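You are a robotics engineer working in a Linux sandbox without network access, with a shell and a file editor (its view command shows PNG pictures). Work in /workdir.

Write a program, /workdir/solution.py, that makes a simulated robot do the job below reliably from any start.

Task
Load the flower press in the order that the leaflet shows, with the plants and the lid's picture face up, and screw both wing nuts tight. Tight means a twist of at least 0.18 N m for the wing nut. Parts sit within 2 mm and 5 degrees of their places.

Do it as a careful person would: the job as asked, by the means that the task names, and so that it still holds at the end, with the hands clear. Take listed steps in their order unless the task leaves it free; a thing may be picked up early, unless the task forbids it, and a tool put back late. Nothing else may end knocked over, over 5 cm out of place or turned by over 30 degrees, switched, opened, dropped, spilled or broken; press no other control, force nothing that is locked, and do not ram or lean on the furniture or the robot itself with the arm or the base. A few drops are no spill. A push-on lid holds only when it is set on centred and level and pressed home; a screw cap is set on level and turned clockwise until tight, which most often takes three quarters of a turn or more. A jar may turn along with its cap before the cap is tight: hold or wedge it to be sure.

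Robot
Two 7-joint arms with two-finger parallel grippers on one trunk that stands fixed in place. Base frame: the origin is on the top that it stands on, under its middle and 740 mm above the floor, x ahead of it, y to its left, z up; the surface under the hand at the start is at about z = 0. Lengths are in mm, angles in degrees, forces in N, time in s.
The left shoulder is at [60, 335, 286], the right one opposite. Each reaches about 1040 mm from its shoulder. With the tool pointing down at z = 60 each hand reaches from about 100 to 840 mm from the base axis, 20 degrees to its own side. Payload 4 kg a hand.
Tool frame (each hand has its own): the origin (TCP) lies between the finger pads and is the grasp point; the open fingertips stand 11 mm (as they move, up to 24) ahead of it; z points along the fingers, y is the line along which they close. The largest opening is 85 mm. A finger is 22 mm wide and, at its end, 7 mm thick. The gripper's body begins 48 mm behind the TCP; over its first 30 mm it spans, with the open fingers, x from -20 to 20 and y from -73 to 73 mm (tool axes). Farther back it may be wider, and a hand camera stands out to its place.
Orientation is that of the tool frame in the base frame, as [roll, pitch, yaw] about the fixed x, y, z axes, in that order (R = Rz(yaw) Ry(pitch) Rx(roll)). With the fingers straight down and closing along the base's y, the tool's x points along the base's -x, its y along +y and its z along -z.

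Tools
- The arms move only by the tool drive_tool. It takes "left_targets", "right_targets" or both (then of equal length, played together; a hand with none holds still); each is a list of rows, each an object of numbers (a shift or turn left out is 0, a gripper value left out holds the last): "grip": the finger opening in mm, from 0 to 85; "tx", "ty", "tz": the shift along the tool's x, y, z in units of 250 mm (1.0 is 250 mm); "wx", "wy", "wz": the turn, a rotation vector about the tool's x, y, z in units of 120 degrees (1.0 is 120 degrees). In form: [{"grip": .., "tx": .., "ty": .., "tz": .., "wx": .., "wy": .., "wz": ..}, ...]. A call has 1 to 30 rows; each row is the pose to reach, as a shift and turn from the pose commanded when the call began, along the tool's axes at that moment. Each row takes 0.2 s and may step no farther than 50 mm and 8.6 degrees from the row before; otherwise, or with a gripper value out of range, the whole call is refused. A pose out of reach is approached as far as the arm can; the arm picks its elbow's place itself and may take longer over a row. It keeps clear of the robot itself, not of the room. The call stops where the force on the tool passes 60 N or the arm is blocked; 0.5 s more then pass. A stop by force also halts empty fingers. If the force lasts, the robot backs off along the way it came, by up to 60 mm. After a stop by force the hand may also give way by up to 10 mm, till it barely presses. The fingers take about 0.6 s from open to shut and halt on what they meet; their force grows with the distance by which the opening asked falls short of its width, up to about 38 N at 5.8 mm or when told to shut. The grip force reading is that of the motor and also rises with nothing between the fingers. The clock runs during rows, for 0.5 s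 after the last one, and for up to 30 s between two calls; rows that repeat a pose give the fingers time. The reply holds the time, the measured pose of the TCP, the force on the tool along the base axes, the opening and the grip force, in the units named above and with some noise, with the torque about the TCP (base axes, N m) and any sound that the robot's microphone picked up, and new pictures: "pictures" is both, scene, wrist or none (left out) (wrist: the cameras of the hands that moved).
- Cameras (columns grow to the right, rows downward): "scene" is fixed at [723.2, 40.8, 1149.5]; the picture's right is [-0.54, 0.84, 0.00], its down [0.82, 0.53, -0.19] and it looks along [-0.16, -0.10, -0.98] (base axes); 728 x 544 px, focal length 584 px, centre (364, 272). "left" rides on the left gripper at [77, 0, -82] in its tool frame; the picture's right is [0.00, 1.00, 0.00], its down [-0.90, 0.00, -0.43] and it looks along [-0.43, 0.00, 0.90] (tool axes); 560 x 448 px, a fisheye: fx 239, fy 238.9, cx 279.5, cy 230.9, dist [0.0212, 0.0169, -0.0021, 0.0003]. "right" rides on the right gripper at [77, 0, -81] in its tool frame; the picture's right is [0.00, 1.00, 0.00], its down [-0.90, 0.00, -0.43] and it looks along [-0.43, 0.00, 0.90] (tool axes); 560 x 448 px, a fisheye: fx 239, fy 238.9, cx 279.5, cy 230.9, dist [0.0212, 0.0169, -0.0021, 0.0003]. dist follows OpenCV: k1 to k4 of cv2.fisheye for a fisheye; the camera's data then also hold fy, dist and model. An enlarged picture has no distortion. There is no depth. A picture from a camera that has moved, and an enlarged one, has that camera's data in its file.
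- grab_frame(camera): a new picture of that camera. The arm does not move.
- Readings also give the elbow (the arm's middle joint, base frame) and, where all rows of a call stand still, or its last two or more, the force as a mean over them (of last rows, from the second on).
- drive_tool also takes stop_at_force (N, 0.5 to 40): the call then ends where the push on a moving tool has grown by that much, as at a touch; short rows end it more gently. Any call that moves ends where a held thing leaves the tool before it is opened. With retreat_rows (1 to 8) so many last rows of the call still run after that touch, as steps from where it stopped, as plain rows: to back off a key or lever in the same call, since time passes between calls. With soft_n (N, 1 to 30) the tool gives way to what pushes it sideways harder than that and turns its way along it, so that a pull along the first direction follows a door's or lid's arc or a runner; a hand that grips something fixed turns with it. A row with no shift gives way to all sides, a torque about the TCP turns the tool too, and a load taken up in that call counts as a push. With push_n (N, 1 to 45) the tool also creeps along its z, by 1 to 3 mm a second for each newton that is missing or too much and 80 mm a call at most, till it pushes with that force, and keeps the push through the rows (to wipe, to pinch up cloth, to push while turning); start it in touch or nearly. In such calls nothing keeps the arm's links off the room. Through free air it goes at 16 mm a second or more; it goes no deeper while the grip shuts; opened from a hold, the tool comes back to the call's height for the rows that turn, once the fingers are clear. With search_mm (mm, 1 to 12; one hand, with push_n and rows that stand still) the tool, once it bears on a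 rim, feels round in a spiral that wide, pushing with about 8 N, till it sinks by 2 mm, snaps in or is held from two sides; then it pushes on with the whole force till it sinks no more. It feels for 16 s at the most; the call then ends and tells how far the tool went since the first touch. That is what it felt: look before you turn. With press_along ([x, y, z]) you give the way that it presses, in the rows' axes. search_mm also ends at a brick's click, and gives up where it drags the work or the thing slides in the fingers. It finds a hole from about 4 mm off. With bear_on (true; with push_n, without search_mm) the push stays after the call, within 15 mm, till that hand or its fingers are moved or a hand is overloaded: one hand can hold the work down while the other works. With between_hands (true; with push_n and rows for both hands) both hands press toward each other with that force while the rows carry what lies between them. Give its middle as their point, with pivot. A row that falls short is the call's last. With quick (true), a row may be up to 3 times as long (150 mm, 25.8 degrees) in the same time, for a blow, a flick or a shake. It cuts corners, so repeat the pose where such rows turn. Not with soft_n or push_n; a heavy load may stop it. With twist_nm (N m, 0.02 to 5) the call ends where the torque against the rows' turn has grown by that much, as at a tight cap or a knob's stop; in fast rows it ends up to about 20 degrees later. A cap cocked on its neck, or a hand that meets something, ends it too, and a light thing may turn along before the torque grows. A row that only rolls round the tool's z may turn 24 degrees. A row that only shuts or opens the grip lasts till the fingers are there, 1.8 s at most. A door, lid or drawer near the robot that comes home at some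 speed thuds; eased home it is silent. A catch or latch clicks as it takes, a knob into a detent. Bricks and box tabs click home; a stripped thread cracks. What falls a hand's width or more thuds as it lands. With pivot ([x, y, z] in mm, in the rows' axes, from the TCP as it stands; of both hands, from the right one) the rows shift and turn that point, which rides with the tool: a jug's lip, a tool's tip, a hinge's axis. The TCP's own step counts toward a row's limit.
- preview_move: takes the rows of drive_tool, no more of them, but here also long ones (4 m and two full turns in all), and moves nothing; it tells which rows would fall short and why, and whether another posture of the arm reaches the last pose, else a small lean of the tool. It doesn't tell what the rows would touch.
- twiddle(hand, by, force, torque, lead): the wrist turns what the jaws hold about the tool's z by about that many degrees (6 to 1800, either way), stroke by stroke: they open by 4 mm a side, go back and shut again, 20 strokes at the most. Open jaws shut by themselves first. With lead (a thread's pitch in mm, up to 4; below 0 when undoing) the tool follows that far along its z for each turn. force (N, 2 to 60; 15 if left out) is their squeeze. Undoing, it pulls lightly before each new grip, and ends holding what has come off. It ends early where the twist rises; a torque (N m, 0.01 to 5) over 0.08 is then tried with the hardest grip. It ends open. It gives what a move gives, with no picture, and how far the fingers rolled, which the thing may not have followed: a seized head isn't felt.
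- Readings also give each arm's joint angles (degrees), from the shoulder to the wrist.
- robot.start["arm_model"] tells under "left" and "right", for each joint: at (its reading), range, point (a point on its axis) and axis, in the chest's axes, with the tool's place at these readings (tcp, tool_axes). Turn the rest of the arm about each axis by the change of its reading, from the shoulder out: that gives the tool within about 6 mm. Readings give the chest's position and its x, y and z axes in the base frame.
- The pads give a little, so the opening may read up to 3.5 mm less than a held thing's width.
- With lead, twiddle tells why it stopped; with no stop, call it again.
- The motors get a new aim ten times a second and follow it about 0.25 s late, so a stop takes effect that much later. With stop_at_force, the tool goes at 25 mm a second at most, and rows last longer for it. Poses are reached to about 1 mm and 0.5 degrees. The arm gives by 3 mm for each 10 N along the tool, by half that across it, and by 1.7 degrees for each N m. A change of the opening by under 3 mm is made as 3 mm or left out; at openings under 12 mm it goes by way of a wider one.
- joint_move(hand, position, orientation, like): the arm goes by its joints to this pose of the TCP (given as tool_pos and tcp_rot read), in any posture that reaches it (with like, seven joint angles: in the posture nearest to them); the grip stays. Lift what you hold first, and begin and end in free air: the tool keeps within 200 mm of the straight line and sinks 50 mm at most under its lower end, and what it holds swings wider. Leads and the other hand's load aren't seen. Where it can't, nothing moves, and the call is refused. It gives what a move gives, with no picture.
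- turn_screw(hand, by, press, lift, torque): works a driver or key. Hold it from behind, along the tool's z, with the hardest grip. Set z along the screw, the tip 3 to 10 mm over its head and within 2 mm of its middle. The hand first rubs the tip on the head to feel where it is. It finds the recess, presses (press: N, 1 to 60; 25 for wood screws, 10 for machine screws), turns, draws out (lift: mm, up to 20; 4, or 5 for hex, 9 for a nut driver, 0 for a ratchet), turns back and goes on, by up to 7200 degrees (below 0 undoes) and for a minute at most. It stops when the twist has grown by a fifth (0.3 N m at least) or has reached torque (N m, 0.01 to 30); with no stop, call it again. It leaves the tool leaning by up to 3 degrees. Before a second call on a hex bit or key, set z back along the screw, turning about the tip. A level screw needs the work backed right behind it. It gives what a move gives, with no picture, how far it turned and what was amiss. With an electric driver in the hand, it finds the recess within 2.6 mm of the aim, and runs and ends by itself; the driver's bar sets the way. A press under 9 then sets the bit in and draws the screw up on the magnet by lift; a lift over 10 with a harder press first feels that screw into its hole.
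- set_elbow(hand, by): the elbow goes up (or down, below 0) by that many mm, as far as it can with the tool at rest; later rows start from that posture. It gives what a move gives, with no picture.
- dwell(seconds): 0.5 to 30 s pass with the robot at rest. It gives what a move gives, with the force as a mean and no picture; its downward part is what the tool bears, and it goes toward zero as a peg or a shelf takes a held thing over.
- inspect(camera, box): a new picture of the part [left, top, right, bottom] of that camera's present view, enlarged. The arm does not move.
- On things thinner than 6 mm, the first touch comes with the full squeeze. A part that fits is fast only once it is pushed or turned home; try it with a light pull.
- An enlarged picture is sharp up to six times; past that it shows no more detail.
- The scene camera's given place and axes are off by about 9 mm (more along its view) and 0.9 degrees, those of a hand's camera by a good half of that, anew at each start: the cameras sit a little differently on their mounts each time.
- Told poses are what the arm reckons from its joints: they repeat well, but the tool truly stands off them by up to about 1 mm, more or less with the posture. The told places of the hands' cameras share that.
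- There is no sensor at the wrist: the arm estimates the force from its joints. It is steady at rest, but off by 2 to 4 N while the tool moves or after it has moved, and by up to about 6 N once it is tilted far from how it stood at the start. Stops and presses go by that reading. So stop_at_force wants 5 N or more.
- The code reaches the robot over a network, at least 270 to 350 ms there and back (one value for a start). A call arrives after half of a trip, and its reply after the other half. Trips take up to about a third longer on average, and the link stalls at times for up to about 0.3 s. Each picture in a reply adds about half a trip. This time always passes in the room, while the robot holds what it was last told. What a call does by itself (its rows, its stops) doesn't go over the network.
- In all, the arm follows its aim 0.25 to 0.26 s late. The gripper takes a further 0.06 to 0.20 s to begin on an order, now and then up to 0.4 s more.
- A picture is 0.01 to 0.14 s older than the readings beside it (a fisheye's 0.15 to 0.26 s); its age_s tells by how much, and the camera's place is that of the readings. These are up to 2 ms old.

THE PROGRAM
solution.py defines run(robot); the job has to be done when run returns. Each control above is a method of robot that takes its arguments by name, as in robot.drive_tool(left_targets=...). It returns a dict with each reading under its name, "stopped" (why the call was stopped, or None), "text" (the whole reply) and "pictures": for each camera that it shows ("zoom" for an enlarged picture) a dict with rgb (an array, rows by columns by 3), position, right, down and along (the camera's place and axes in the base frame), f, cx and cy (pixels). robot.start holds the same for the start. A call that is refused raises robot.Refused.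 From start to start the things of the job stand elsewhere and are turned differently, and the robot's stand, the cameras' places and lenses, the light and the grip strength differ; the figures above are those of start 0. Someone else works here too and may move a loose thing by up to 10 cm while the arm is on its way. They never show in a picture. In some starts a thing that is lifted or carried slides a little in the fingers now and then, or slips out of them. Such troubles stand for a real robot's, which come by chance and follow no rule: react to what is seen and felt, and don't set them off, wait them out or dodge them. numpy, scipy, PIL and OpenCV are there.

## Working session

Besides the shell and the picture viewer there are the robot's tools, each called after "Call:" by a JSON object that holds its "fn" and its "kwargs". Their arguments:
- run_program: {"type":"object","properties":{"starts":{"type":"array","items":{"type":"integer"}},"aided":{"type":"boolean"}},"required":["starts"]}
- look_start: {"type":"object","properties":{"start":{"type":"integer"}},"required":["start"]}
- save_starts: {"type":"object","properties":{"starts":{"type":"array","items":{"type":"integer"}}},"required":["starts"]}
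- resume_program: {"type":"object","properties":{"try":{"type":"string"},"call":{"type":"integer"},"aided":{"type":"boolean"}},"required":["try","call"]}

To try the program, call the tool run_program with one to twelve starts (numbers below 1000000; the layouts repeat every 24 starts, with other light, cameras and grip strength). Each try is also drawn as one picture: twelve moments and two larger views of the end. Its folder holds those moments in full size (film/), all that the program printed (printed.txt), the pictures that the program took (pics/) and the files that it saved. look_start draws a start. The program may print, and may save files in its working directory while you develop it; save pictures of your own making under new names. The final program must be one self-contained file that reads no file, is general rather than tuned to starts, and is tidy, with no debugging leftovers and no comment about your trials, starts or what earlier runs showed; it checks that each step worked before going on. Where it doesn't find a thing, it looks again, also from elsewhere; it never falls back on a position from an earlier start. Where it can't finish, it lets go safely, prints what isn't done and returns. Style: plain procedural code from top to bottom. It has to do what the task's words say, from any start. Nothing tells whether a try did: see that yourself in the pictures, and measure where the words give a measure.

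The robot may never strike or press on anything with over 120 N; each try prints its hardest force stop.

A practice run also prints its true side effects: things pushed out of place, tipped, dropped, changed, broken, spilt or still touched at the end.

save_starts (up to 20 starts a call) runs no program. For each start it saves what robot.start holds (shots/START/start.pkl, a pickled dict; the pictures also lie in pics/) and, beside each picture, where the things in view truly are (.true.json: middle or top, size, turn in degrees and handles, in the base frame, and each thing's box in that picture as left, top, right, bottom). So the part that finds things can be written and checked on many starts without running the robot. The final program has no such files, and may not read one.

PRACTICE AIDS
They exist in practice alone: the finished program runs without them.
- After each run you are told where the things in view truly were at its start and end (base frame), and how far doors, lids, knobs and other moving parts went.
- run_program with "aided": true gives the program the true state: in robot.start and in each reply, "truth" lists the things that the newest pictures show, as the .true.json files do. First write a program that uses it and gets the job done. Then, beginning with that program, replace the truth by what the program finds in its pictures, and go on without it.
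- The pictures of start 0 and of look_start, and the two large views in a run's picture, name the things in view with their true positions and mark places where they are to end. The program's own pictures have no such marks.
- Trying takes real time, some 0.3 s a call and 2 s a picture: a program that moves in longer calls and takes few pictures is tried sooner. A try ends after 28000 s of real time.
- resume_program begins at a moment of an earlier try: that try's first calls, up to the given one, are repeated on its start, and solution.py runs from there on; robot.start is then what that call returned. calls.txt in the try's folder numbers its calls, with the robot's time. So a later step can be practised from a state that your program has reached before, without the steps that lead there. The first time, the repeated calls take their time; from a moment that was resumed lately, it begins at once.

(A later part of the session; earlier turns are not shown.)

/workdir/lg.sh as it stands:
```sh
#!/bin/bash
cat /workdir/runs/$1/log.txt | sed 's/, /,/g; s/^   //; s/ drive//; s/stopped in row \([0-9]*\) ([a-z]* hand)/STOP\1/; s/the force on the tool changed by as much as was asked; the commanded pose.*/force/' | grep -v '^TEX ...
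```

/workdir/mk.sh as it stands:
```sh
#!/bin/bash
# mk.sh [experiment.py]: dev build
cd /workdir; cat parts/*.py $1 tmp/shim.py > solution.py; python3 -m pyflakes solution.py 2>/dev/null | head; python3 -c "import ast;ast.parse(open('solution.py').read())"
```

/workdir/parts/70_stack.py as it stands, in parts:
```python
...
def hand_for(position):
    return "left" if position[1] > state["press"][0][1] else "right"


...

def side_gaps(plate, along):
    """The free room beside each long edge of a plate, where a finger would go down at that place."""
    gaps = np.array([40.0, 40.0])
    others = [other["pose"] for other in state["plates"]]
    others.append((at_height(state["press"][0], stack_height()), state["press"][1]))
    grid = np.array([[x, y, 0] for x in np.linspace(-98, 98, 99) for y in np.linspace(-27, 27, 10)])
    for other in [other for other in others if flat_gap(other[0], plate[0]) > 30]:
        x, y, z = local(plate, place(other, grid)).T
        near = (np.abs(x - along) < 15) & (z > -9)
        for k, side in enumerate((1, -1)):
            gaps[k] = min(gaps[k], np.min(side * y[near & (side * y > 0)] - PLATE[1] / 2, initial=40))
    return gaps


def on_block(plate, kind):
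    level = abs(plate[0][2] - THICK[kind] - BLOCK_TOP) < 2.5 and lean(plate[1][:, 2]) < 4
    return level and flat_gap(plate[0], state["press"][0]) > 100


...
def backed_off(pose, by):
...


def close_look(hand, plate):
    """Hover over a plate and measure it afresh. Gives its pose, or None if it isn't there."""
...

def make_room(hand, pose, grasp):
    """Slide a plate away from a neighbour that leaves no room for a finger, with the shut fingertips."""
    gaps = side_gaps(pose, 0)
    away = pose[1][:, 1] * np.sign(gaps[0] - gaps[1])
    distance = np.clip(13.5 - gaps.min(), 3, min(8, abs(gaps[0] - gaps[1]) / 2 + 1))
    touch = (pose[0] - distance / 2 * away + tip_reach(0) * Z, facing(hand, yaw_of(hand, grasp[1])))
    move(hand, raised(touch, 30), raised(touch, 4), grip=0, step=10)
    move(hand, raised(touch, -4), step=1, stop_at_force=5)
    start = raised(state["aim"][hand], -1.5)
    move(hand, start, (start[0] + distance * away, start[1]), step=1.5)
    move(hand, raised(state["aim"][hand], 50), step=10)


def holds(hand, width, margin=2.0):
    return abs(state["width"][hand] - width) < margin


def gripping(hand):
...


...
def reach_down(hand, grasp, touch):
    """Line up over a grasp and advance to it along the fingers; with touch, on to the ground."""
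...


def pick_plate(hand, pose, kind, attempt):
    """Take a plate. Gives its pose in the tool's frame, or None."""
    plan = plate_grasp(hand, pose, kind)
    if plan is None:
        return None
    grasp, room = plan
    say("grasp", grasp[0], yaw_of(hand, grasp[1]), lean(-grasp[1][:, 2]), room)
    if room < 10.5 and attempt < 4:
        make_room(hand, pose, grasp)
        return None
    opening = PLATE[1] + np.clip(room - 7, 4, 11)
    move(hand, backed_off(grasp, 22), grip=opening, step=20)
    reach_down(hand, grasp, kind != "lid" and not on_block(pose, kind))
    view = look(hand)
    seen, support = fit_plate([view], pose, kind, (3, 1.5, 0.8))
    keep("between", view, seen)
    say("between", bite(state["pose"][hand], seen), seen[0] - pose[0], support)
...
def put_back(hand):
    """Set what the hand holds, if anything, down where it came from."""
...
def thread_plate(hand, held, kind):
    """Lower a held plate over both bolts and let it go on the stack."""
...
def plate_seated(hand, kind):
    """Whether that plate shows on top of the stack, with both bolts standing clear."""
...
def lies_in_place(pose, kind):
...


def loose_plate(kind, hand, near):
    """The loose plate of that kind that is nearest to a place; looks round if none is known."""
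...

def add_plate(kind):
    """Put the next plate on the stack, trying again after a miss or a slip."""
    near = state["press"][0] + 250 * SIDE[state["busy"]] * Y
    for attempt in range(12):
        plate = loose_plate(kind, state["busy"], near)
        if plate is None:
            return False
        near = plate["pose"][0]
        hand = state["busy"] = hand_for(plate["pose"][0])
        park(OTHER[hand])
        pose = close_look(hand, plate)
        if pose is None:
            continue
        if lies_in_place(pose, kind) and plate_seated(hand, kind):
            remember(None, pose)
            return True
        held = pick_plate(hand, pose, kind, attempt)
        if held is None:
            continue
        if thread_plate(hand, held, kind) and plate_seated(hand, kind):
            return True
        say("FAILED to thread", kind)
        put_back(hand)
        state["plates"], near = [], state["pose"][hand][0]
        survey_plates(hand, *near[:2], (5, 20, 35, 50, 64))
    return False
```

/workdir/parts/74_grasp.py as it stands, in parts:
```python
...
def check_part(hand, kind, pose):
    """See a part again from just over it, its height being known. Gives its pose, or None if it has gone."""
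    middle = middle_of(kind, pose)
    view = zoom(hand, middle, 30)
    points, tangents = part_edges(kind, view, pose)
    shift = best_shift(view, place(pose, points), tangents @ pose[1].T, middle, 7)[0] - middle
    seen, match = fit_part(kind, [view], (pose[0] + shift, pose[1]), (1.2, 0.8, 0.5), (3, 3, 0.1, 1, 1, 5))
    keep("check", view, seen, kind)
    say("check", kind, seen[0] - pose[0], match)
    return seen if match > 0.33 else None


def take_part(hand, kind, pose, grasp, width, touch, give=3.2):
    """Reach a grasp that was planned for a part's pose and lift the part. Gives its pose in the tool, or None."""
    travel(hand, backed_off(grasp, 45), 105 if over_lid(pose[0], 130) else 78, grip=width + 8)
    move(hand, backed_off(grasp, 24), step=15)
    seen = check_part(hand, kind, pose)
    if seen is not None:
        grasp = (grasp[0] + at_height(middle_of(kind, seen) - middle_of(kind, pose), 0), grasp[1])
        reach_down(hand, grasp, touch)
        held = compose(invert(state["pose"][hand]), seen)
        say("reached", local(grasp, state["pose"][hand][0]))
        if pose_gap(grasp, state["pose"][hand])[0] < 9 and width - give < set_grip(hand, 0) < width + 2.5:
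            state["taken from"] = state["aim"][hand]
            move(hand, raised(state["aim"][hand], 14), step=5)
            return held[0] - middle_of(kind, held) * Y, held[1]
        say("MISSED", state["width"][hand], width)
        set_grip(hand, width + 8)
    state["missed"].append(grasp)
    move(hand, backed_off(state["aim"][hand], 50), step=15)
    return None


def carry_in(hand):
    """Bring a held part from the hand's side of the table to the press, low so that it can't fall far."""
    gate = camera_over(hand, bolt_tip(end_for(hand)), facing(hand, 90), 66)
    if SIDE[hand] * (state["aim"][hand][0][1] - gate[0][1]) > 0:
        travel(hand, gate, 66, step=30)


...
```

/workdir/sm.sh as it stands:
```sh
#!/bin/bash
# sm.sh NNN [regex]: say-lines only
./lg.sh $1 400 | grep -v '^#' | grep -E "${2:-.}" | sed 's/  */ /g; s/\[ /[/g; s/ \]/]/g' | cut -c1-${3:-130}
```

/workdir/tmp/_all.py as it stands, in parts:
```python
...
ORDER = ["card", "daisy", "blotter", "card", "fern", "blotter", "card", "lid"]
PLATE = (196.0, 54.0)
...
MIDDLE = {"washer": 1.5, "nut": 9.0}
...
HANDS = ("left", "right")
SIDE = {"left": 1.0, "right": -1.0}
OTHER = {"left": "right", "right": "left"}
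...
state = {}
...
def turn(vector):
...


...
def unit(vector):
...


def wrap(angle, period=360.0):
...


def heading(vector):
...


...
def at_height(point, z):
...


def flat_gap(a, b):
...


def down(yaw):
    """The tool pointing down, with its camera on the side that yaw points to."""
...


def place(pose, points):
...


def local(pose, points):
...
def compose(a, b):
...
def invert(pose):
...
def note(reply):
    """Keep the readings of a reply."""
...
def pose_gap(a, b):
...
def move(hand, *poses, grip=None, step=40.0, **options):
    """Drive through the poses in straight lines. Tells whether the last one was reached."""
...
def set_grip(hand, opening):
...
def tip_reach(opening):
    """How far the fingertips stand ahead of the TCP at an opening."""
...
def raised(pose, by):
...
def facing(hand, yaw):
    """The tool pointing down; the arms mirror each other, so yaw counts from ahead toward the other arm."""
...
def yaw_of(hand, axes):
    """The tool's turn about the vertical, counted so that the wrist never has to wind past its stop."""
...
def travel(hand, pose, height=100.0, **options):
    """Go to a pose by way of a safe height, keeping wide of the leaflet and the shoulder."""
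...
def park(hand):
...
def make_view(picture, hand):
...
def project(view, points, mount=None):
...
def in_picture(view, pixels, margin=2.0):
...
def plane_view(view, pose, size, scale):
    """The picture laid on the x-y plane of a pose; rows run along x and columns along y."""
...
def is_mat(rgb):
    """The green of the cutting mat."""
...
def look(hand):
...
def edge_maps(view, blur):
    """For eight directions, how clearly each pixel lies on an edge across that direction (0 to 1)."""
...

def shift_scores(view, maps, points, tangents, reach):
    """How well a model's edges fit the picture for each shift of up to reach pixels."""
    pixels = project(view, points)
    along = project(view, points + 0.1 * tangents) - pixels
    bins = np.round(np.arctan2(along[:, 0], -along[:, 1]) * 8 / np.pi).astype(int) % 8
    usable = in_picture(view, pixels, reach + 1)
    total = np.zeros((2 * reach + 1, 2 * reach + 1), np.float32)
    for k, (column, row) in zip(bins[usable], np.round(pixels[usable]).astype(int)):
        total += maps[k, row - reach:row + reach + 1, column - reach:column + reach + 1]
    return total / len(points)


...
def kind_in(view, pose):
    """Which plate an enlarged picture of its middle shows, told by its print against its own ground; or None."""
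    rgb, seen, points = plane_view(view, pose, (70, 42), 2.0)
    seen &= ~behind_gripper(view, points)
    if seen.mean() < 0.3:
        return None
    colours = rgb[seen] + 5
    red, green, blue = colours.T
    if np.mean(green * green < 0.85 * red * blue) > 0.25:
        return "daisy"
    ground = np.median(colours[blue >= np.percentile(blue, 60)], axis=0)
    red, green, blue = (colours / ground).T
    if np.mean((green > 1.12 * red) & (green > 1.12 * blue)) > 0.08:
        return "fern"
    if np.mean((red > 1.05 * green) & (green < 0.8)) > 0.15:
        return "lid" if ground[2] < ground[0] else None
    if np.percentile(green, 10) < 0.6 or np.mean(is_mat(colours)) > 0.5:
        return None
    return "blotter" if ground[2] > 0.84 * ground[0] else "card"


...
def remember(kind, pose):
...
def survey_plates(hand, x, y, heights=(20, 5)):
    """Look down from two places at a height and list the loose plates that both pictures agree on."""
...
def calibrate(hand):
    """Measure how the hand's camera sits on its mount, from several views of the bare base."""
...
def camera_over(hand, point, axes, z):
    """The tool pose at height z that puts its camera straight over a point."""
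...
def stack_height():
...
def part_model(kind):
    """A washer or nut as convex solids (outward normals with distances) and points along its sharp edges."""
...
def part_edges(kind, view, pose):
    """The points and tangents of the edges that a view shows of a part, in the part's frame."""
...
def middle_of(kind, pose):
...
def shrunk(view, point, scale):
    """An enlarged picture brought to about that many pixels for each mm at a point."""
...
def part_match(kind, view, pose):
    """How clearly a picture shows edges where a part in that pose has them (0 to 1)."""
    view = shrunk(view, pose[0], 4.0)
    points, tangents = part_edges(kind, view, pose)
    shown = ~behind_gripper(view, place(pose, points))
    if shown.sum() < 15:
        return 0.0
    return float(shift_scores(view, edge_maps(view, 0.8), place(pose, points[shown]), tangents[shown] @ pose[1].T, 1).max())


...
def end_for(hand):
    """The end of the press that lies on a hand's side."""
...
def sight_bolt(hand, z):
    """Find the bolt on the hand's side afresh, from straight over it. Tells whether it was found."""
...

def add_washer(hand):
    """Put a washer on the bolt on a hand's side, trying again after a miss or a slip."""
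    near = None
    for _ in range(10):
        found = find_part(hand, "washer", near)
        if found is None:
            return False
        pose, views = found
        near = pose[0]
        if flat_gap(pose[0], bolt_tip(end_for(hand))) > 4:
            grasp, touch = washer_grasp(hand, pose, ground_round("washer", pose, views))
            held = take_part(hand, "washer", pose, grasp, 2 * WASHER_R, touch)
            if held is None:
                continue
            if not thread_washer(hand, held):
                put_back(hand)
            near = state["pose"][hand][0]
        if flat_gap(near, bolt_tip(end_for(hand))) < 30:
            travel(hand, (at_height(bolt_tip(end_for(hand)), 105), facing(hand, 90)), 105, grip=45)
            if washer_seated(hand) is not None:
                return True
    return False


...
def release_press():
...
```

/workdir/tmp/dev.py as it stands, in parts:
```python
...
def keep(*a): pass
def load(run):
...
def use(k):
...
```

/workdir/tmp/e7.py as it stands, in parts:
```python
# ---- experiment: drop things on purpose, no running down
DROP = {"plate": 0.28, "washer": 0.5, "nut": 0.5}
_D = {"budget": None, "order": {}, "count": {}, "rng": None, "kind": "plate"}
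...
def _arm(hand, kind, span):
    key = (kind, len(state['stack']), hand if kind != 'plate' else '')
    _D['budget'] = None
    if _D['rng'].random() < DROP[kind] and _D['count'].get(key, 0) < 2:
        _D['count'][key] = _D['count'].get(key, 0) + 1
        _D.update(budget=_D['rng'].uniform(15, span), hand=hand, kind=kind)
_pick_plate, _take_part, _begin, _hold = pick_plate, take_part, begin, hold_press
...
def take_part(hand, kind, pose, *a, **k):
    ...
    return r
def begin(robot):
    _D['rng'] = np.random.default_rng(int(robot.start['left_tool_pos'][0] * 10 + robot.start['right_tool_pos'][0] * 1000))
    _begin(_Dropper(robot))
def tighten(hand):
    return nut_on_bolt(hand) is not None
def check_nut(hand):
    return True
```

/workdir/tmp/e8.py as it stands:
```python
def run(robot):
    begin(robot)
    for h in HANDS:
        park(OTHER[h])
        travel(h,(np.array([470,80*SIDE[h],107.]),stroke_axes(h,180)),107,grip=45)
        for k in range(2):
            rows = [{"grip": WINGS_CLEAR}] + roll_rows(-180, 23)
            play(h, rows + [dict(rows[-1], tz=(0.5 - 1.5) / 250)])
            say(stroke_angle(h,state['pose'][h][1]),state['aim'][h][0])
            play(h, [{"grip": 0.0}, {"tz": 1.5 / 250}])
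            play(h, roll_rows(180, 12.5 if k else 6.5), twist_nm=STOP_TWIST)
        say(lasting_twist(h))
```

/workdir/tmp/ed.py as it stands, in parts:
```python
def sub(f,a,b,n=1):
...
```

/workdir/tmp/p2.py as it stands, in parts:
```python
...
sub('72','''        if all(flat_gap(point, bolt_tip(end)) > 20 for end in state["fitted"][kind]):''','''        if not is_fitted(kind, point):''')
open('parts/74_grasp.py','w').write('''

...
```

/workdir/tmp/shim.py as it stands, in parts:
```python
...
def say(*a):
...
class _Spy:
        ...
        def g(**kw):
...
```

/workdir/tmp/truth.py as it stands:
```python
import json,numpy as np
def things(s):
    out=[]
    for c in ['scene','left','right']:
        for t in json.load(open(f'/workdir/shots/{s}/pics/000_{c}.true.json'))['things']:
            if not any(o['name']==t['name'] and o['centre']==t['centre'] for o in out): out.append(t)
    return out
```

```bash
cd /workdir && ./lg.sh 024_start22 190 | awk '/^#711 |^\[711/{f=1} /^#728 /{f=0} f' | cut -c1-200; ./sm.sh 024_start22 'try' 100 | awk '{n=substr($1,2)+0} n>531 && n<712' | head -24
```

```text
[711 1247s] part nut [469.05  92.91  55.06] 114.86 -0.12 0.65
[711 1247s] wings (33.3,) 16.0 -66.99 [ 4.   0.  23.9]
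#712 l [474.0,106.5,113.4] [178.5,2.9,4.3] F[-0.1,-0.7,-1.0] M[0.06,-0.09,0.14] w41.7/0.0 J[44,37,27,97,-23,54,-12]  
#713 l [476.5,113.6,118.8] [179.9,15.7,67.1] F[0.0,-0.5,-0.8] M[-0.09,-0.08,-0.07] w41.7/0.1 J[40,38,36,99,-43,60,-51]  
#714 l [474.5,108.6,98.3] [179.9,15.7,67.0] F[0.4,-0.2,-0.1] M[0.03,0.08,0.01] w41.7/0.0 J[40,40,34,100,-45,58,-50]  
[715 1266s] check nut [ 0.26 -1.08  0.02] 0.69
#716 l [473.7,105.0,91.1] [179.9,15.7,67.0] F[0.3,-0.6,-0.8] M[-0.01,0.02,0.14] w41.7/0.0 J[41,41,35,101,-46,58,-49]  
#717 l [474.4,104.8,91.1] [179.7,16.1,66.9] F[0.8,-0.8,-0.4] M[0.15,0.03,0.08] w41.7/0.1 J[40,41,35,101,-47,58,-48]  
#718 l [474.7,103.7,92.3] [179.7,16.1,66.9] F[0.0,-0.1,-1.2] M[0.01,0.02,-0.05] w41.7/0.1 J[40,41,35,100,-46,58,-48]  
#719 l [474.3,104.0,91.0] [-179.8,16.0,67.2] F[1.1,-1.2,-0.5] M[0.17,0.05,0.04] w41.7/0.1 J[40,41,35,100,-46,58,-49]  
#720 l [472.5,99.8,74.2] [-179.8,15.9,67.1] F[-0.3,-0.6,1.5] M[0.1,0.1,0.04] w41.7/0.0 J[40,43,34,101,-48,56,-48] {'stop_at_force': 6} STOP7: force
[720 1274s] reached [ 0.18 -0.1   2.07]
#721 l [472.7,99.6,75.3] [-180.0,16.0,67.1] F[0.0,-0.7,2.9] M[0.12,-0.04,0.08] w33.6/25.9 J[40,43,34,101,-48,56,-48]  
#722 l [472.5,100.0,86.8] [-180.0,16.0,67.1] F[-1.9,-1.7,-3.4] M[-0.07,-0.26,0.01] w5.3/24.8 J[41,41,34,101,-47,57,-49]  
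#723 l [473.0,147.2,108.5] [-179.8,-0.1,-27.0] F[1.4,-0.7,-3.5] M[0.13,0.05,0.28] w5.6/24.3 J[37,34,20,102,-15,46,17]  
#724 l [472.9,177.6,107.6] [179.7,0.1,-89.8] F[0.6,-1.6,-2.7] M[0.14,0.02,0.07] w5.6/24.0 J[22,32,3,104,-2,44,72]  
[725 1284s] bolt [ 5.81 -3.6   0.  ] 0.17
#726 l [581.0,36.5,189.7] [179.7,0.1,-89.8] F[0.9,-0.3,-0.8] M[0.11,0.24,-0.05] w0.0/19.9 J[30,45,2,61,-2,75,62]  STOP7: the held thing left the tool; the commanded pose is now the measured 
[727 1287s]   press? [527.24  20.03  52.84] 0.95 0.14
[727 1287s]   press? [480.41 162.74  49.43] 0.89 0.65
[536 808s] try nut [366.5 206.2 12.] 0.37
[537 808s] try nut [450.5 208.2 12.] 0.5
[572 896s] try nut [670. 351. 12.] 0.31
[573 896s] try nut [670. 257. 12.] 0.3
[574 896s] try nut [587. 395. 12.] 0.22
[575 896s] try nut [614. 322. 12.] 0.41
[576 896s] try nut [531. 319. 12.] 0.34
[577 896s] try nut [670. 530. 12.] 0.22
[578 896s] try nut [395. 318. 12.] 0.3
[579 896s] try nut [481. 317. 12.] 0.39
[614 996s] try nut [451. 320. 12.] 0.36
[615 996s] try nut [407. 244. 12.] 0.28
[616 996s] try nut [435. 307. 12.] 0.28
[617 996s] try nut [404. 309. 12.] 0.31
[618 996s] try nut [435. 244. 12.] 0.26
[619 996s] try nut [359. 423. 12.] 0.49
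[620 996s] try nut [516. 244. 12.] 0.24
[621 996s] try nut [454. 429. 12.] 0.49
[656 1106s] try nut [667. 256. 12.] 0.3
[657 1106s] try nut [668. 350. 12.] 0.38
[658 1106s] try nut [668. 538. 12.] 0.31
[659 1106s] try nut [615. 319. 12.] 0.34
[660 1106s] try nut [529. 317. 12.] 0.27
[661 1106s] try nut [574. 245. 12.] 0.3
```

```bash
cd /workdir && cat > tmp/k2.py <<'E'
from dev import *
def groups(kind, view, pose):
    view = shrunk(view, pose[0], 4.0)
    points, tangents = part_edges(kind, view, pose)
    P,T=place(pose,points),tangents@pose[1].T
    maps=edge_maps(view,0.8)
    pix=project(view,P); al=project(view,P+0.1*T)-pix
    ang=np.arctan2(al[:,0],-al[:,1]); bins=np.round(ang*8/np.pi).astype(int)%8
    sc=shift_scores(view,maps,P,T,1); dy,dx=np.array(np.unravel_index(sc.argmax(),sc.shape))-1
    ok=in_picture(view,pix,3); c,r=np.round(pix[ok]).astype(int).T
    val=maps[bins[ok],r+dy,c+dx]; b=bins[ok]
    per=np.array([val[b==k].mean() if (b==k).sum()>=2 else np.nan for k in range(8)])
    return sc.max(), np.nanmean(per), np.nanmedian(per)
rows=[]
for run in sorted(glob.glob('/workdir/runs/024_start*')):
    name=os.path.basename(run); K=load(name)
    parts=[]
    for k in K:
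        if k[0]=='part':
            a=use(k); g=np.mean([groups(a[2],v,a[1]) for v in a[0]],axis=0); parts.append((k[1],a[2],middle_of(a[2],a[1]),g))
            rows.append(('part',name,k[1],a[2],g[0]>0.45,g))
    for k in K:
        if k[0]=='try':
            a=use(k); m=middle_of(a[2],a[1]); g=groups(a[2],a[0],a[1])
            nxt=[p for p in parts if p[0]>k[1] and p[3][0]>0.45][:1]
            true=bool(nxt) and nxt[0][1]==a[2] and flat_gap(nxt[0][2],m)<18
            rows.append(('try',name,k[1],a[2],true,np.array(g)))
pickle.dump(rows,open('tmp/k2.pkl','wb'))
for tag in('try','part'):
  for kind in('nut','washer'):
    for true in(True,False):
        G=np.array([r[5] for r in rows if r[0]==tag and r[3]==kind and r[4]==true])
        if len(G): print(tag,kind,true,len(G),[np.percentile(G[:,j],[0,5,25,50,75,95,100]).round(2).tolist() for j in range(2)])
for r in rows:
    if r[0]=='try' and ((not r[4] and r[5][0]>0.44) or (r[4] and r[5][0]<0.5)): print(*r)
E
python3 tmp/k2.py 2>&1 | grep -v Warn
```

```text
try nut True 46 [[0.35, 0.57, 0.61, 0.65, 0.67, 0.74, 0.79], [0.25, 0.54, 0.6, 0.64, 0.66, 0.73, 0.79]]
try nut False 71 [[0.22, 0.27, 0.3, 0.35, 0.39, 0.48, 0.5], [0.09, 0.11, 0.16, 0.2, 0.26, 0.35, 0.41]]
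try washer True 30 [[0.6, 0.72, 0.76, 0.78, 0.8, 0.82, 0.85], [0.6, 0.72, 0.77, 0.78, 0.8, 0.82, 0.85]]
try washer False 16 [[0.27, 0.27, 0.31, 0.33, 0.34, 0.38, 0.44], [0.24, 0.25, 0.29, 0.31, 0.33, 0.38, 0.38]]
part nut True 82 [[0.55, 0.57, 0.61, 0.63, 0.65, 0.68, 0.72], [0.53, 0.54, 0.6, 0.62, 0.63, 0.67, 0.71]]
part nut False 22 [[0.22, 0.22, 0.24, 0.29, 0.3, 0.32, 0.32], [0.11, 0.11, 0.14, 0.15, 0.17, 0.22, 0.22]]
part washer True 30 [[0.67, 0.68, 0.7, 0.73, 0.74, 0.76, 0.77], [0.67, 0.68, 0.7, 0.73, 0.74, 0.76, 0.78]]
try 024_start19 619 nut True [0.41 0.26 0.19]
try 024_start20 780 nut False [0.44 0.24 0.24]
try 024_start20 800 nut False [0.48 0.14 0.04]
try 024_start20 869 nut False [0.47 0.25 0.23]
try 024_start22 537 nut False [0.5  0.36 0.5 ]
try 024_start22 619 nut False [0.49 0.39 0.41]
try 024_start22 621 nut False [0.49 0.32 0.3 ]
try 024_start22 700 nut False [0.46 0.26 0.17]
try 024_start22 733 nut False [0.45 0.27 0.24]
try 024_start22 736 nut True [0.35 0.25 0.31]
try 024_start4 555 nut False [0.45 0.26 0.09]
try 024_start4 556 nut False [0.49 0.35 0.47]
```

```bash
cd /workdir && for s in 4 7 17 18 19 20 21; do echo "== $s"; ./sm.sh 024_start$s 'part nut|wings|pinch|stand|DROP nut|MISSED|DONE nut|started|check nut.* 0\.[0-3]' 110 | awk '/part nut/{f=1} f' | sed 's/^\[[0-9]* [0-9]*s\] //; s/(np.float64(\([0-9]*\)[^)]*),)/\1/' | awk '/^part/{printf "\n  z%s l%s r%s m%s:", $5,$6,$7,$8; next} /^wings|^pinch/{printf " %s(%s,p%s)", $1,$2,$3; next} /^stand/{printf " stand%s", $2; next} {printf " %s", $1}'; echo; done | grep -v 'm0\.[0-3]'
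```

```text
== 4

  z8.98] l71.22 r-2.69 m0.66: wings((33.3,),p0.0) check DROP
  z18.] l0.16 r0.14 m0.62: pinch(12,p0.0) check DROP
  z18.08] l0.05 r0.04 m0.65: pinch(12,p0.0) check stand0.14
  z58.3] l0.25 r0.16 m0.61: check started
  z66.76] l0.08 r0.05 m0.62: DONE
  z15.35] l88.91 r15.03 m0.69: wings((33.3,),p0.0) stand4.92
  z58.32] l0.32 r-0.12 m0.6: check started DONE
== 7

  z14.71] l89.31 r14.8 m0.65: wings((33.3,),p0.0) check stand3.28
  z58.53] l0.3 r-0.14 m0.64: started DONE
  z18.13] l0.28 r0.14 m0.58: pinch(12,p0.0) stand0.27
  z58.12] l0.09 r0.05 m0.66: check started DONE
== 17

  z7.81] l127.98 r-0.04 m0.67: pinch(30,p0.0) check DROP
  z22.05] l136.66 r20.39 m0.59: wings((33.3,),p24.0) check MISSED
  z15.3] l90.6 r14.19 m0.69: wings((33.3,),p0.0) stand4.07
  z58.35] l0.17 r-0.12 m0.64: check started DONE
  z14.52] l89.73 r13.83 m0.63: wings((33.3,),p0.0) check stand4.25 DROP
  z17.91] l0.7 r-0.06 m0.6: pinch(12,p0.0) DROP
  z9.05] l0.3 r-0.3 m0.66: pinch(12,p0.0) check
  z8.83] l0.5 r-0.45 m0.64: pinch(12,p0.0) stand1.25
  z58.51] l0.58 r-0.39 m0.66: started DONE
== 18

  z14.8] l90.4 r14.51 m0.65: wings((33.3,),p0.0) stand4.13 DROP
  z6.31] l89.4 r14.36 m0.66: pinch(18,p0.0) check
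  z5.96] l89.44 r14.36 m0.66: pinch(20,p0.0) check
  z5.86] l89.38 r14.4 m0.66: pinch(20,p0.0) check
  z6.03] l89.34 r14.56 m0.66: pinch(20,p0.0) check
  z5.79] l89.25 r14.48 m0.66: pinch(20,p0.0) check
  z5.94] l89.36 r14.5 m0.66: pinch(25,p14.0) check DROP
  z8.72] l73.11 r-28.4 m0.6: pinch(30,p14.0) check stand84.65
  z54.12] l128.95 r-14.87 m0.59: pinch(32,p0.0) check stand128.85
  z55.16] l90.12 r15.24 m0.62: wings((33.3,),p0.0) stand3.82
  z58.6] l0.59 r-0.16 m0.62: check started DONE
  z8.5] l0.25 r-0.25 m0.61: pinch(33,p0.0) check stand0.24
  z57.91] l0.5 r-0.42 m0.62: check started DONE
== 19

  z7.53] l95.09 r17.41 m0.69: pinch(22,p0.0) check DROP
  z16.01] l84.67 r21.2 m0.61: wings((33.3,),p0.0) MISSED
  z15.26] l89.61 r15.11 m0.66: wings((33.3,),p0.0) check MISSED
  z15.44] l89.35 r-13.96 m0.67: pinch(19,p0.0) check stand89.18 DROP
  z55.46] l89.61 r15.04 m0.72: wings((33.3,),p0.0) check stand3.21
  z58.55] l0.15 r0.02 m0.65: started DONE
  z15.08] l89.48 r14.61 m0.62: wings((33.3,),p0.0) DROP
  z5.73] l91.15 r-14.42 m0.67: pinch(18,p0.0) stand90.64 DROP
  z6.25] l89.87 r-15.27 m0.67: wings((33.3,),p0.0) stand4.88
  z58.26] l0.24 r-0.18 m0.59: started DONE
== 20

  z15.03] l90.42 r14.92 m0.67: wings((33.3,),p0.0) DROP
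  z23.04] l114.0 r-0.18 m0.64: wings((33.3,),p24.0) check DROP
  z7.96] l82.72 r-22.04 m0.63: pinch(19,p0.0) check MISSED
  z5.91] l89.6 r15.34 m0.73: wings((33.3,),p0.0) check
  z5.52] l114.4 r-0.4 m0.71: pinch(19,p0.0) stand114.57
  z54.66] l114.06 r-0.33 m0.67: wings((33.3,),p16.0) stand42.81
  z58.24] l0.17 r0.09 m0.64: started DONE
  z4.16] l88.73 r-15.05 m0.7: pinch(32,p0.0) check stand88.94
  z54.65] l88.71 r-15.14 m0.68: wings((33.3,),p0.0) check DROP
  z54.3] l123.93 r-8.61 m0.63: pinch(33,p0.0) check stand124.47
  z54.14] l114.07 r-0.02 m0.65: wings((33.3,),p8.0) check stand21.62
  z54.27] l114.24 r-0.09 m0.65: wings((33.3,),p8.0) check
  z54.39] l114.62 r0.16 m0.68: wings((33.3,),p8.0) check stand21.54
  z57.84] l0.77 r0.51 m0.64: check DROP
  z58.02] l0.64 r0.39 m0.63: pinch(33,p0.0) stand1.14
  z58.16] l0.86 r0.72 m0.62: started DONE
== 21

  z15.45] l90.43 r15.24 m0.66: wings((33.3,),p0.0) check DROP
  z15.59] l86.35 r-19.56 m0.67: wings((33.3,),p0.0) check MISSED
  z15.28] l90.22 r-14.48 m0.66: wings((33.3,),p0.0) check MISSED
  z15.23] l90.55 r15.66 m0.67: pinch(18,p0.0) check
  z18.] l0.35 r0.13 m0.63: pinch(12,p0.0) check stand0.52
  z58.54] l0.89 r0.89 m0.64: check started DONE
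  z14.66] l90.47 r15.04 m0.66: wings((33.3,),p0.0) stand3.16
  z58.04] l0.42 r0.36 m0.59: check started DONE
```

```bash
cd /workdir && cat tmp/ed.py; cp -r parts tmp/parts_024; cat > tmp/p1.py <<'E'
import sys; sys.path.insert(0,'tmp')
from ed import sub
sub('50','"blotter" if ground[2] > 0.84 * ground[0] else "card"','"blotter" if ground[2] > 0.88 * ground[1] else "card"')

sub('45','''def shift_scores(view, maps, points, tangents, reach):
    """How well a model's edges fit the picture for each shift of up to reach pixels."""''',
'''def shift_scores(view, maps, points, tangents, reach, even=False):
    """How well a model's edges fit for each shift of up to reach pixels; with even, all directions count alike."""''')
sub('45','''    total = np.zeros((2 * reach + 1, 2 * reach + 1), np.float32)
    for k, (column, row) in zip(bins[usable], np.round(pixels[usable]).astype(int)):
        total += maps[k, row - reach:row + reach + 1, column - reach:column + reach + 1]
    return total / len(points)''',
'''    weights = 1 / np.maximum(np.bincount(bins, minlength=8), 4) if even else np.ones(8)
    total = np.zeros((2 * reach + 1, 2 * reach + 1), np.float32)
    for k, (column, row) in zip(bins[usable], np.round(pixels[usable]).astype(int)):
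        total += float(weights[k]) * maps[k, row - reach:row + reach + 1, column - reach:column + reach + 1]
    return total / float(weights[bins].sum())''')
sub('72','''    return float(shift_scores(view, edge_maps(view, 0.8), place(pose, points[shown]), tangents[shown] @ pose[1].T, 1).max())''',
'''    scores = shift_scores(view, edge_maps(view, 0.8), place(pose, points[shown]), tangents[shown] @ pose[1].T, 1, True)
    return float(scores.max())''')

sub('74','''    """See a part again from just over it, its height being known. Gives its pose, or None if it has gone."""''',
'''    """See a part again from just over it, its height being known. Gives the same pose back if it is hidden."""''')
sub('74','return seen if match > 0.33 else None','return seen if match > 0.4 else pose')
s=open('parts/74_grasp.py').read()
a=s.index('    seen = check_part(hand, kind, pose)'); b=s.index('def carry_in')
s=s[:a]+'''    seen = check_part(hand, kind, pose)
    grasp = (grasp[0] + at_height(middle_of(kind, seen) - middle_of(kind, pose), 0), grasp[1])
    reach_down(hand, grasp, touch)
    held = compose(invert(state["pose"][hand]), seen)
    say("reached", local(grasp, state["pose"][hand][0]))
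    if pose_gap(grasp, state["pose"][hand])[0] < 9 and width - give < set_grip(hand, 0) < width + 2.5:
        state["taken from"], shut = state["aim"][hand], state["width"][hand]
        move(hand, raised(state["aim"][hand], 14), step=5)
        if holds(hand, shut, 3) or (state["width"][hand] > 8 and gripping(hand)):
            return held[0] - middle_of(kind, held) * Y, held[1]
        # The part has sprung out, and the fingers may have shut on a bolt or a peg instead.
        move(hand, raised(state["taken from"], 3), step=3, stop_at_force=5)
    say("MISSED", state["width"][hand], width)
    set_grip(hand, width + 8)
    state["missed"].append(grasp)
    move(hand, backed_off(state["aim"][hand], 50), step=15)
    return None


'''+s[b:]
open('parts/74_grasp.py','w').write(s)

s=open('parts/70_stack.py').read()
a=s.index('def side_gaps'); b=s.index('def on_block')
s=s[:a]+'''def side_gaps(plate, along):
    """The free room beside each long edge of a plate, where a finger would go down at that place."""
    gaps = np.array([60.0, 60.0])
    others = [(other["pose"], 0.0) for other in state["plates"]]
    # The press stands tall, so it has to leave room for the fingers' links too.
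    others.append(((at_height(state["press"][0], stack_height()), state["press"][1]), 28.0))
    grid = np.array([[x, y, 0] for x in np.linspace(-98, 98, 99) for y in np.linspace(-27, 27, 10)])
    for other, margin in others:
        x, y, z = local(plate, place(other, grid)).T
        near = (np.abs(x - along) < 15) & (z > -9)
        beneath = margin == 0 and np.any(near & (np.abs(y) < 20))
        if flat_gap(other[0], plate[0]) > 30 and not beneath:
            for k, side in enumerate((1, -1)):
                gaps[k] = min(gaps[k], np.min(side * y[near & (side * y > 0)] - PLATE[1] / 2 - margin, initial=60))
    return gaps


'''+s[b:]
a=s.index('def make_room'); b=s.index('def holds')
s=s[:a]+'''def drag(hand, point, shift):
    """Press the shut fingertips on a plate at a point, and slide it along with them."""
    yaw = wrap(yaw_of(hand, down(heading(shift))) - 45, 180) + 45
    touch = (point + tip_reach(0) * Z, facing(hand, yaw))
    travel(hand, raised(touch, 45), 100, grip=0)
    move(hand, raised(touch, -20), step=3, stop_at_force=5)
    start = state["aim"][hand]
    say("drag", point, shift, start[0] - touch[0])
    move(hand, start, (start[0] + shift, start[1]), step=1.5, push_n=7)
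    state["aim"][hand] = state["pose"][hand]
    move(hand, raised(state["aim"][hand], 60), step=10)


def make_room(hand, pose, kind):
    """Slide a plate away from a neighbour that leaves no room for a finger."""
    gaps = side_gaps(pose, 0)
    away = unit(at_height(pose[1][:, 1], 0)) * np.sign(gaps[0] - gaps[1])
    distance = max(3, min(14.5 - gaps.min(), np.ptp(gaps) / 2 + 1, 8 if on_block(pose, kind) else 50))
    drag(hand, pose[0] + (-distance / 2 if on_block(pose, kind) else 6) * away, distance * away)


def clear_press(hand):
    """Draw a plate that has fallen against a long side of the press out into the open. Gives where to, or None."""
    spot = None
    for side in (1, -1) if sight_bolt(hand, 130) else ():
        beside = compose(state["press"], (70 * side * Y - 11 * Z, turn((90 - 90 * side) * Z)))
        for _ in range(3):
            travel(hand, camera_over(hand, beside[0], facing(hand, 90), 150), 130, grip=85)
            view = look(hand)
            keep("beside", view, beside)
            covered = np.mean(~is_mat(plane_view(view, beside, (60, 44), 1.0)[0]), axis=0) > 0.6
            edge = np.argmin(np.append(covered, False)) - 22
            say("beside", side, edge)
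            if edge < -12:
                break
            spot = place(beside, 30 * Y)
            drag(hand, at_height(place(beside, max(edge - 22, -24) * Y), 20), (54 - max(edge, 4)) * beside[1][:, 1])
    return spot


'''+s[b:]
s=s.replace('''    if room < 10.5 and attempt < 4:
        make_room(hand, pose, grasp)''','''    if room < 10.5 and attempt % 4 < 3:
        make_room(hand, pose, kind)''')
a=s.index('def add_plate')
s=s[:a]+'''def look_for_fallen(hand, kind, near):
    """List the plates afresh round the place where one was lost."""
    state["plates"] = []
    survey_plates(hand, *near[:2], (5, 20, 35, 50, 64))
    if not any(plate["kind"] == kind and flat_gap(plate["pose"][0], near) < 130 for plate in state["plates"]):
        spot = clear_press(hand)
        if spot is not None:
            survey_plates(hand, *spot[:2])


def add_plate(kind):
    """Put the next plate on the stack, trying again after a miss or a slip."""
    near = state["press"][0] + 250 * SIDE[state["busy"]] * Y
    for attempt in range(20):
        plate = loose_plate(kind, state["busy"], near)
        if plate is None:
            return False
        near = plate["pose"][0]
        hand = state["busy"] = hand_for(plate["pose"][0])
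        park(OTHER[hand])
        pose = close_look(hand, plate)
        if pose is not None:
            if lies_in_place(pose, kind) and plate_seated(hand, kind):
                remember(None, pose)
                return True
            held = pick_plate(hand, pose, kind, attempt)
            if held is None:
                continue
            if thread_plate(hand, held, kind) and plate_seated(hand, kind):
                return True
            say("FAILED to thread", kind)
            put_back(hand)
            near = state["pose"][hand][0]
        look_for_fallen(hand, kind, near)
    return False
'''
open('parts/70_stack.py','w').write(s)
E
python3 tmp/p1.py && ./mk.sh && grep -n "def make_room" -A8 parts/70_stack.py
```

```text
def sub(f,a,b,n=1):
    f=f if '/' in f else __import__('glob').glob('/workdir/parts/'+f+'*')[0]
    s=open(f).read(); assert a in s,(f,a); open(f,'w').write(s.replace(a,b) if n==0 else s.replace(a,b,n))
121:def make_room(hand, pose, kind):
122-    """Slide a plate away from a neighbour that leaves no room for a finger."""
123-    gaps = side_gaps(pose, 0)
124-    away = unit(at_height(pose[1][:, 1], 0)) * np.sign(gaps[0] - gaps[1])
125-    distance = max(3, min(14.5 - gaps.min(), np.ptp(gaps) / 2 + 1, 8 if on_block(pose, kind) else 50))
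126-    drag(hand, pose[0] + (-distance / 2 if on_block(pose, kind) else 6) * away, distance * away)
127-
128-
129-def clear_press(hand):
```

```bash
cd /workdir && cat > tmp/p2.py <<'E'
import sys; sys.path.insert(0,'tmp')
from ed import sub
sub('70','''    move(hand, raised(touch, -20), step=3, stop_at_force=5)
''','''    move(hand, raised(touch, 20), step=10)
    move(hand, raised(touch, -20), step=2, stop_at_force=5)
''')
s=open('parts/90_run.py').read()
a=s.index('def begin')
s=s[:a]+'''def begin(robot):
    state.clear()
    state.update(robot=robot, pose={}, width={}, squeeze={}, moment={}, joints={}, lens={}, seat={})
    state.update(mount={hand: np.zeros(6) for hand in HANDS}, models={kind: part_model(kind) for kind in MIDDLE})
    state.update(plates=[], stack=[], fitted={kind: [] for kind in MIDDLE}, missed=[], busy="right", holding=None)
    note(robot.start)
    state["aim"] = dict(state["pose"])
    for hand in HANDS:
        state["lens"][hand] = make_view(robot.start["pictures"][hand], hand)
        state["seat"][hand] = compose(invert(state["pose"][hand]), state["lens"][hand]["told"])


def do_job(todo):
    """Go through the leaflet's steps till one fails, and strike those that are done off the list."""
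    if not all(calibrate(hand) for hand in HANDS):
        return
    for kind in ORDER:
        if not add_plate(kind):
            return
        state["stack"].append(kind)
        todo.pop(0)
    for kind, add in (("washer", add_washer), ("nut", add_nut)):
        for hand in HANDS:
            if not add(hand):
                return
            state["fitted"][kind].append(end_for(hand))
            say("DONE", kind, hand)
            todo.pop(0)
    if check_nut(HANDS[0]):
        todo.pop(0)


def clear_hands():
    """Set down what is still held and take both hands away."""
    release_press()
    for hand in HANDS:
        put_back(hand)
        park(hand)


def run(robot):
    todo = ORDER + [f"{hand} {kind}" for kind in MIDDLE for hand in HANDS] + ["last check of the left nut"]
    begin(robot)
    try:
        do_job(todo)
    except (robot.Refused, ValueError) as error:
        say(traceback.format_exc())
        print("Stopped:", error)
    clear_hands()
    say("END", todo)
    print("Not done: " + ", ".join(todo) + "." if todo else "The press is loaded and both wing nuts are tight.")
'''
open('parts/90_run.py','w').write(s)
e=open('tmp/e7.py').read()
e=e.replace('DROP = {"plate": 0.28, "washer": 0.5, "nut": 0.5}','DROP = {"plate": 0.4, "washer": 0.5, "nut": 0.5}').replace("_D['rng'].uniform(15, span)","_D['rng'].uniform(250, 720)")
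e+='''def add_washer(hand):
    return False
'''
open('tmp/e8.py','w').write(e)
E
python3 tmp/p2.py && ./mk.sh tmp/e8.py
```

```text
(no output)
```

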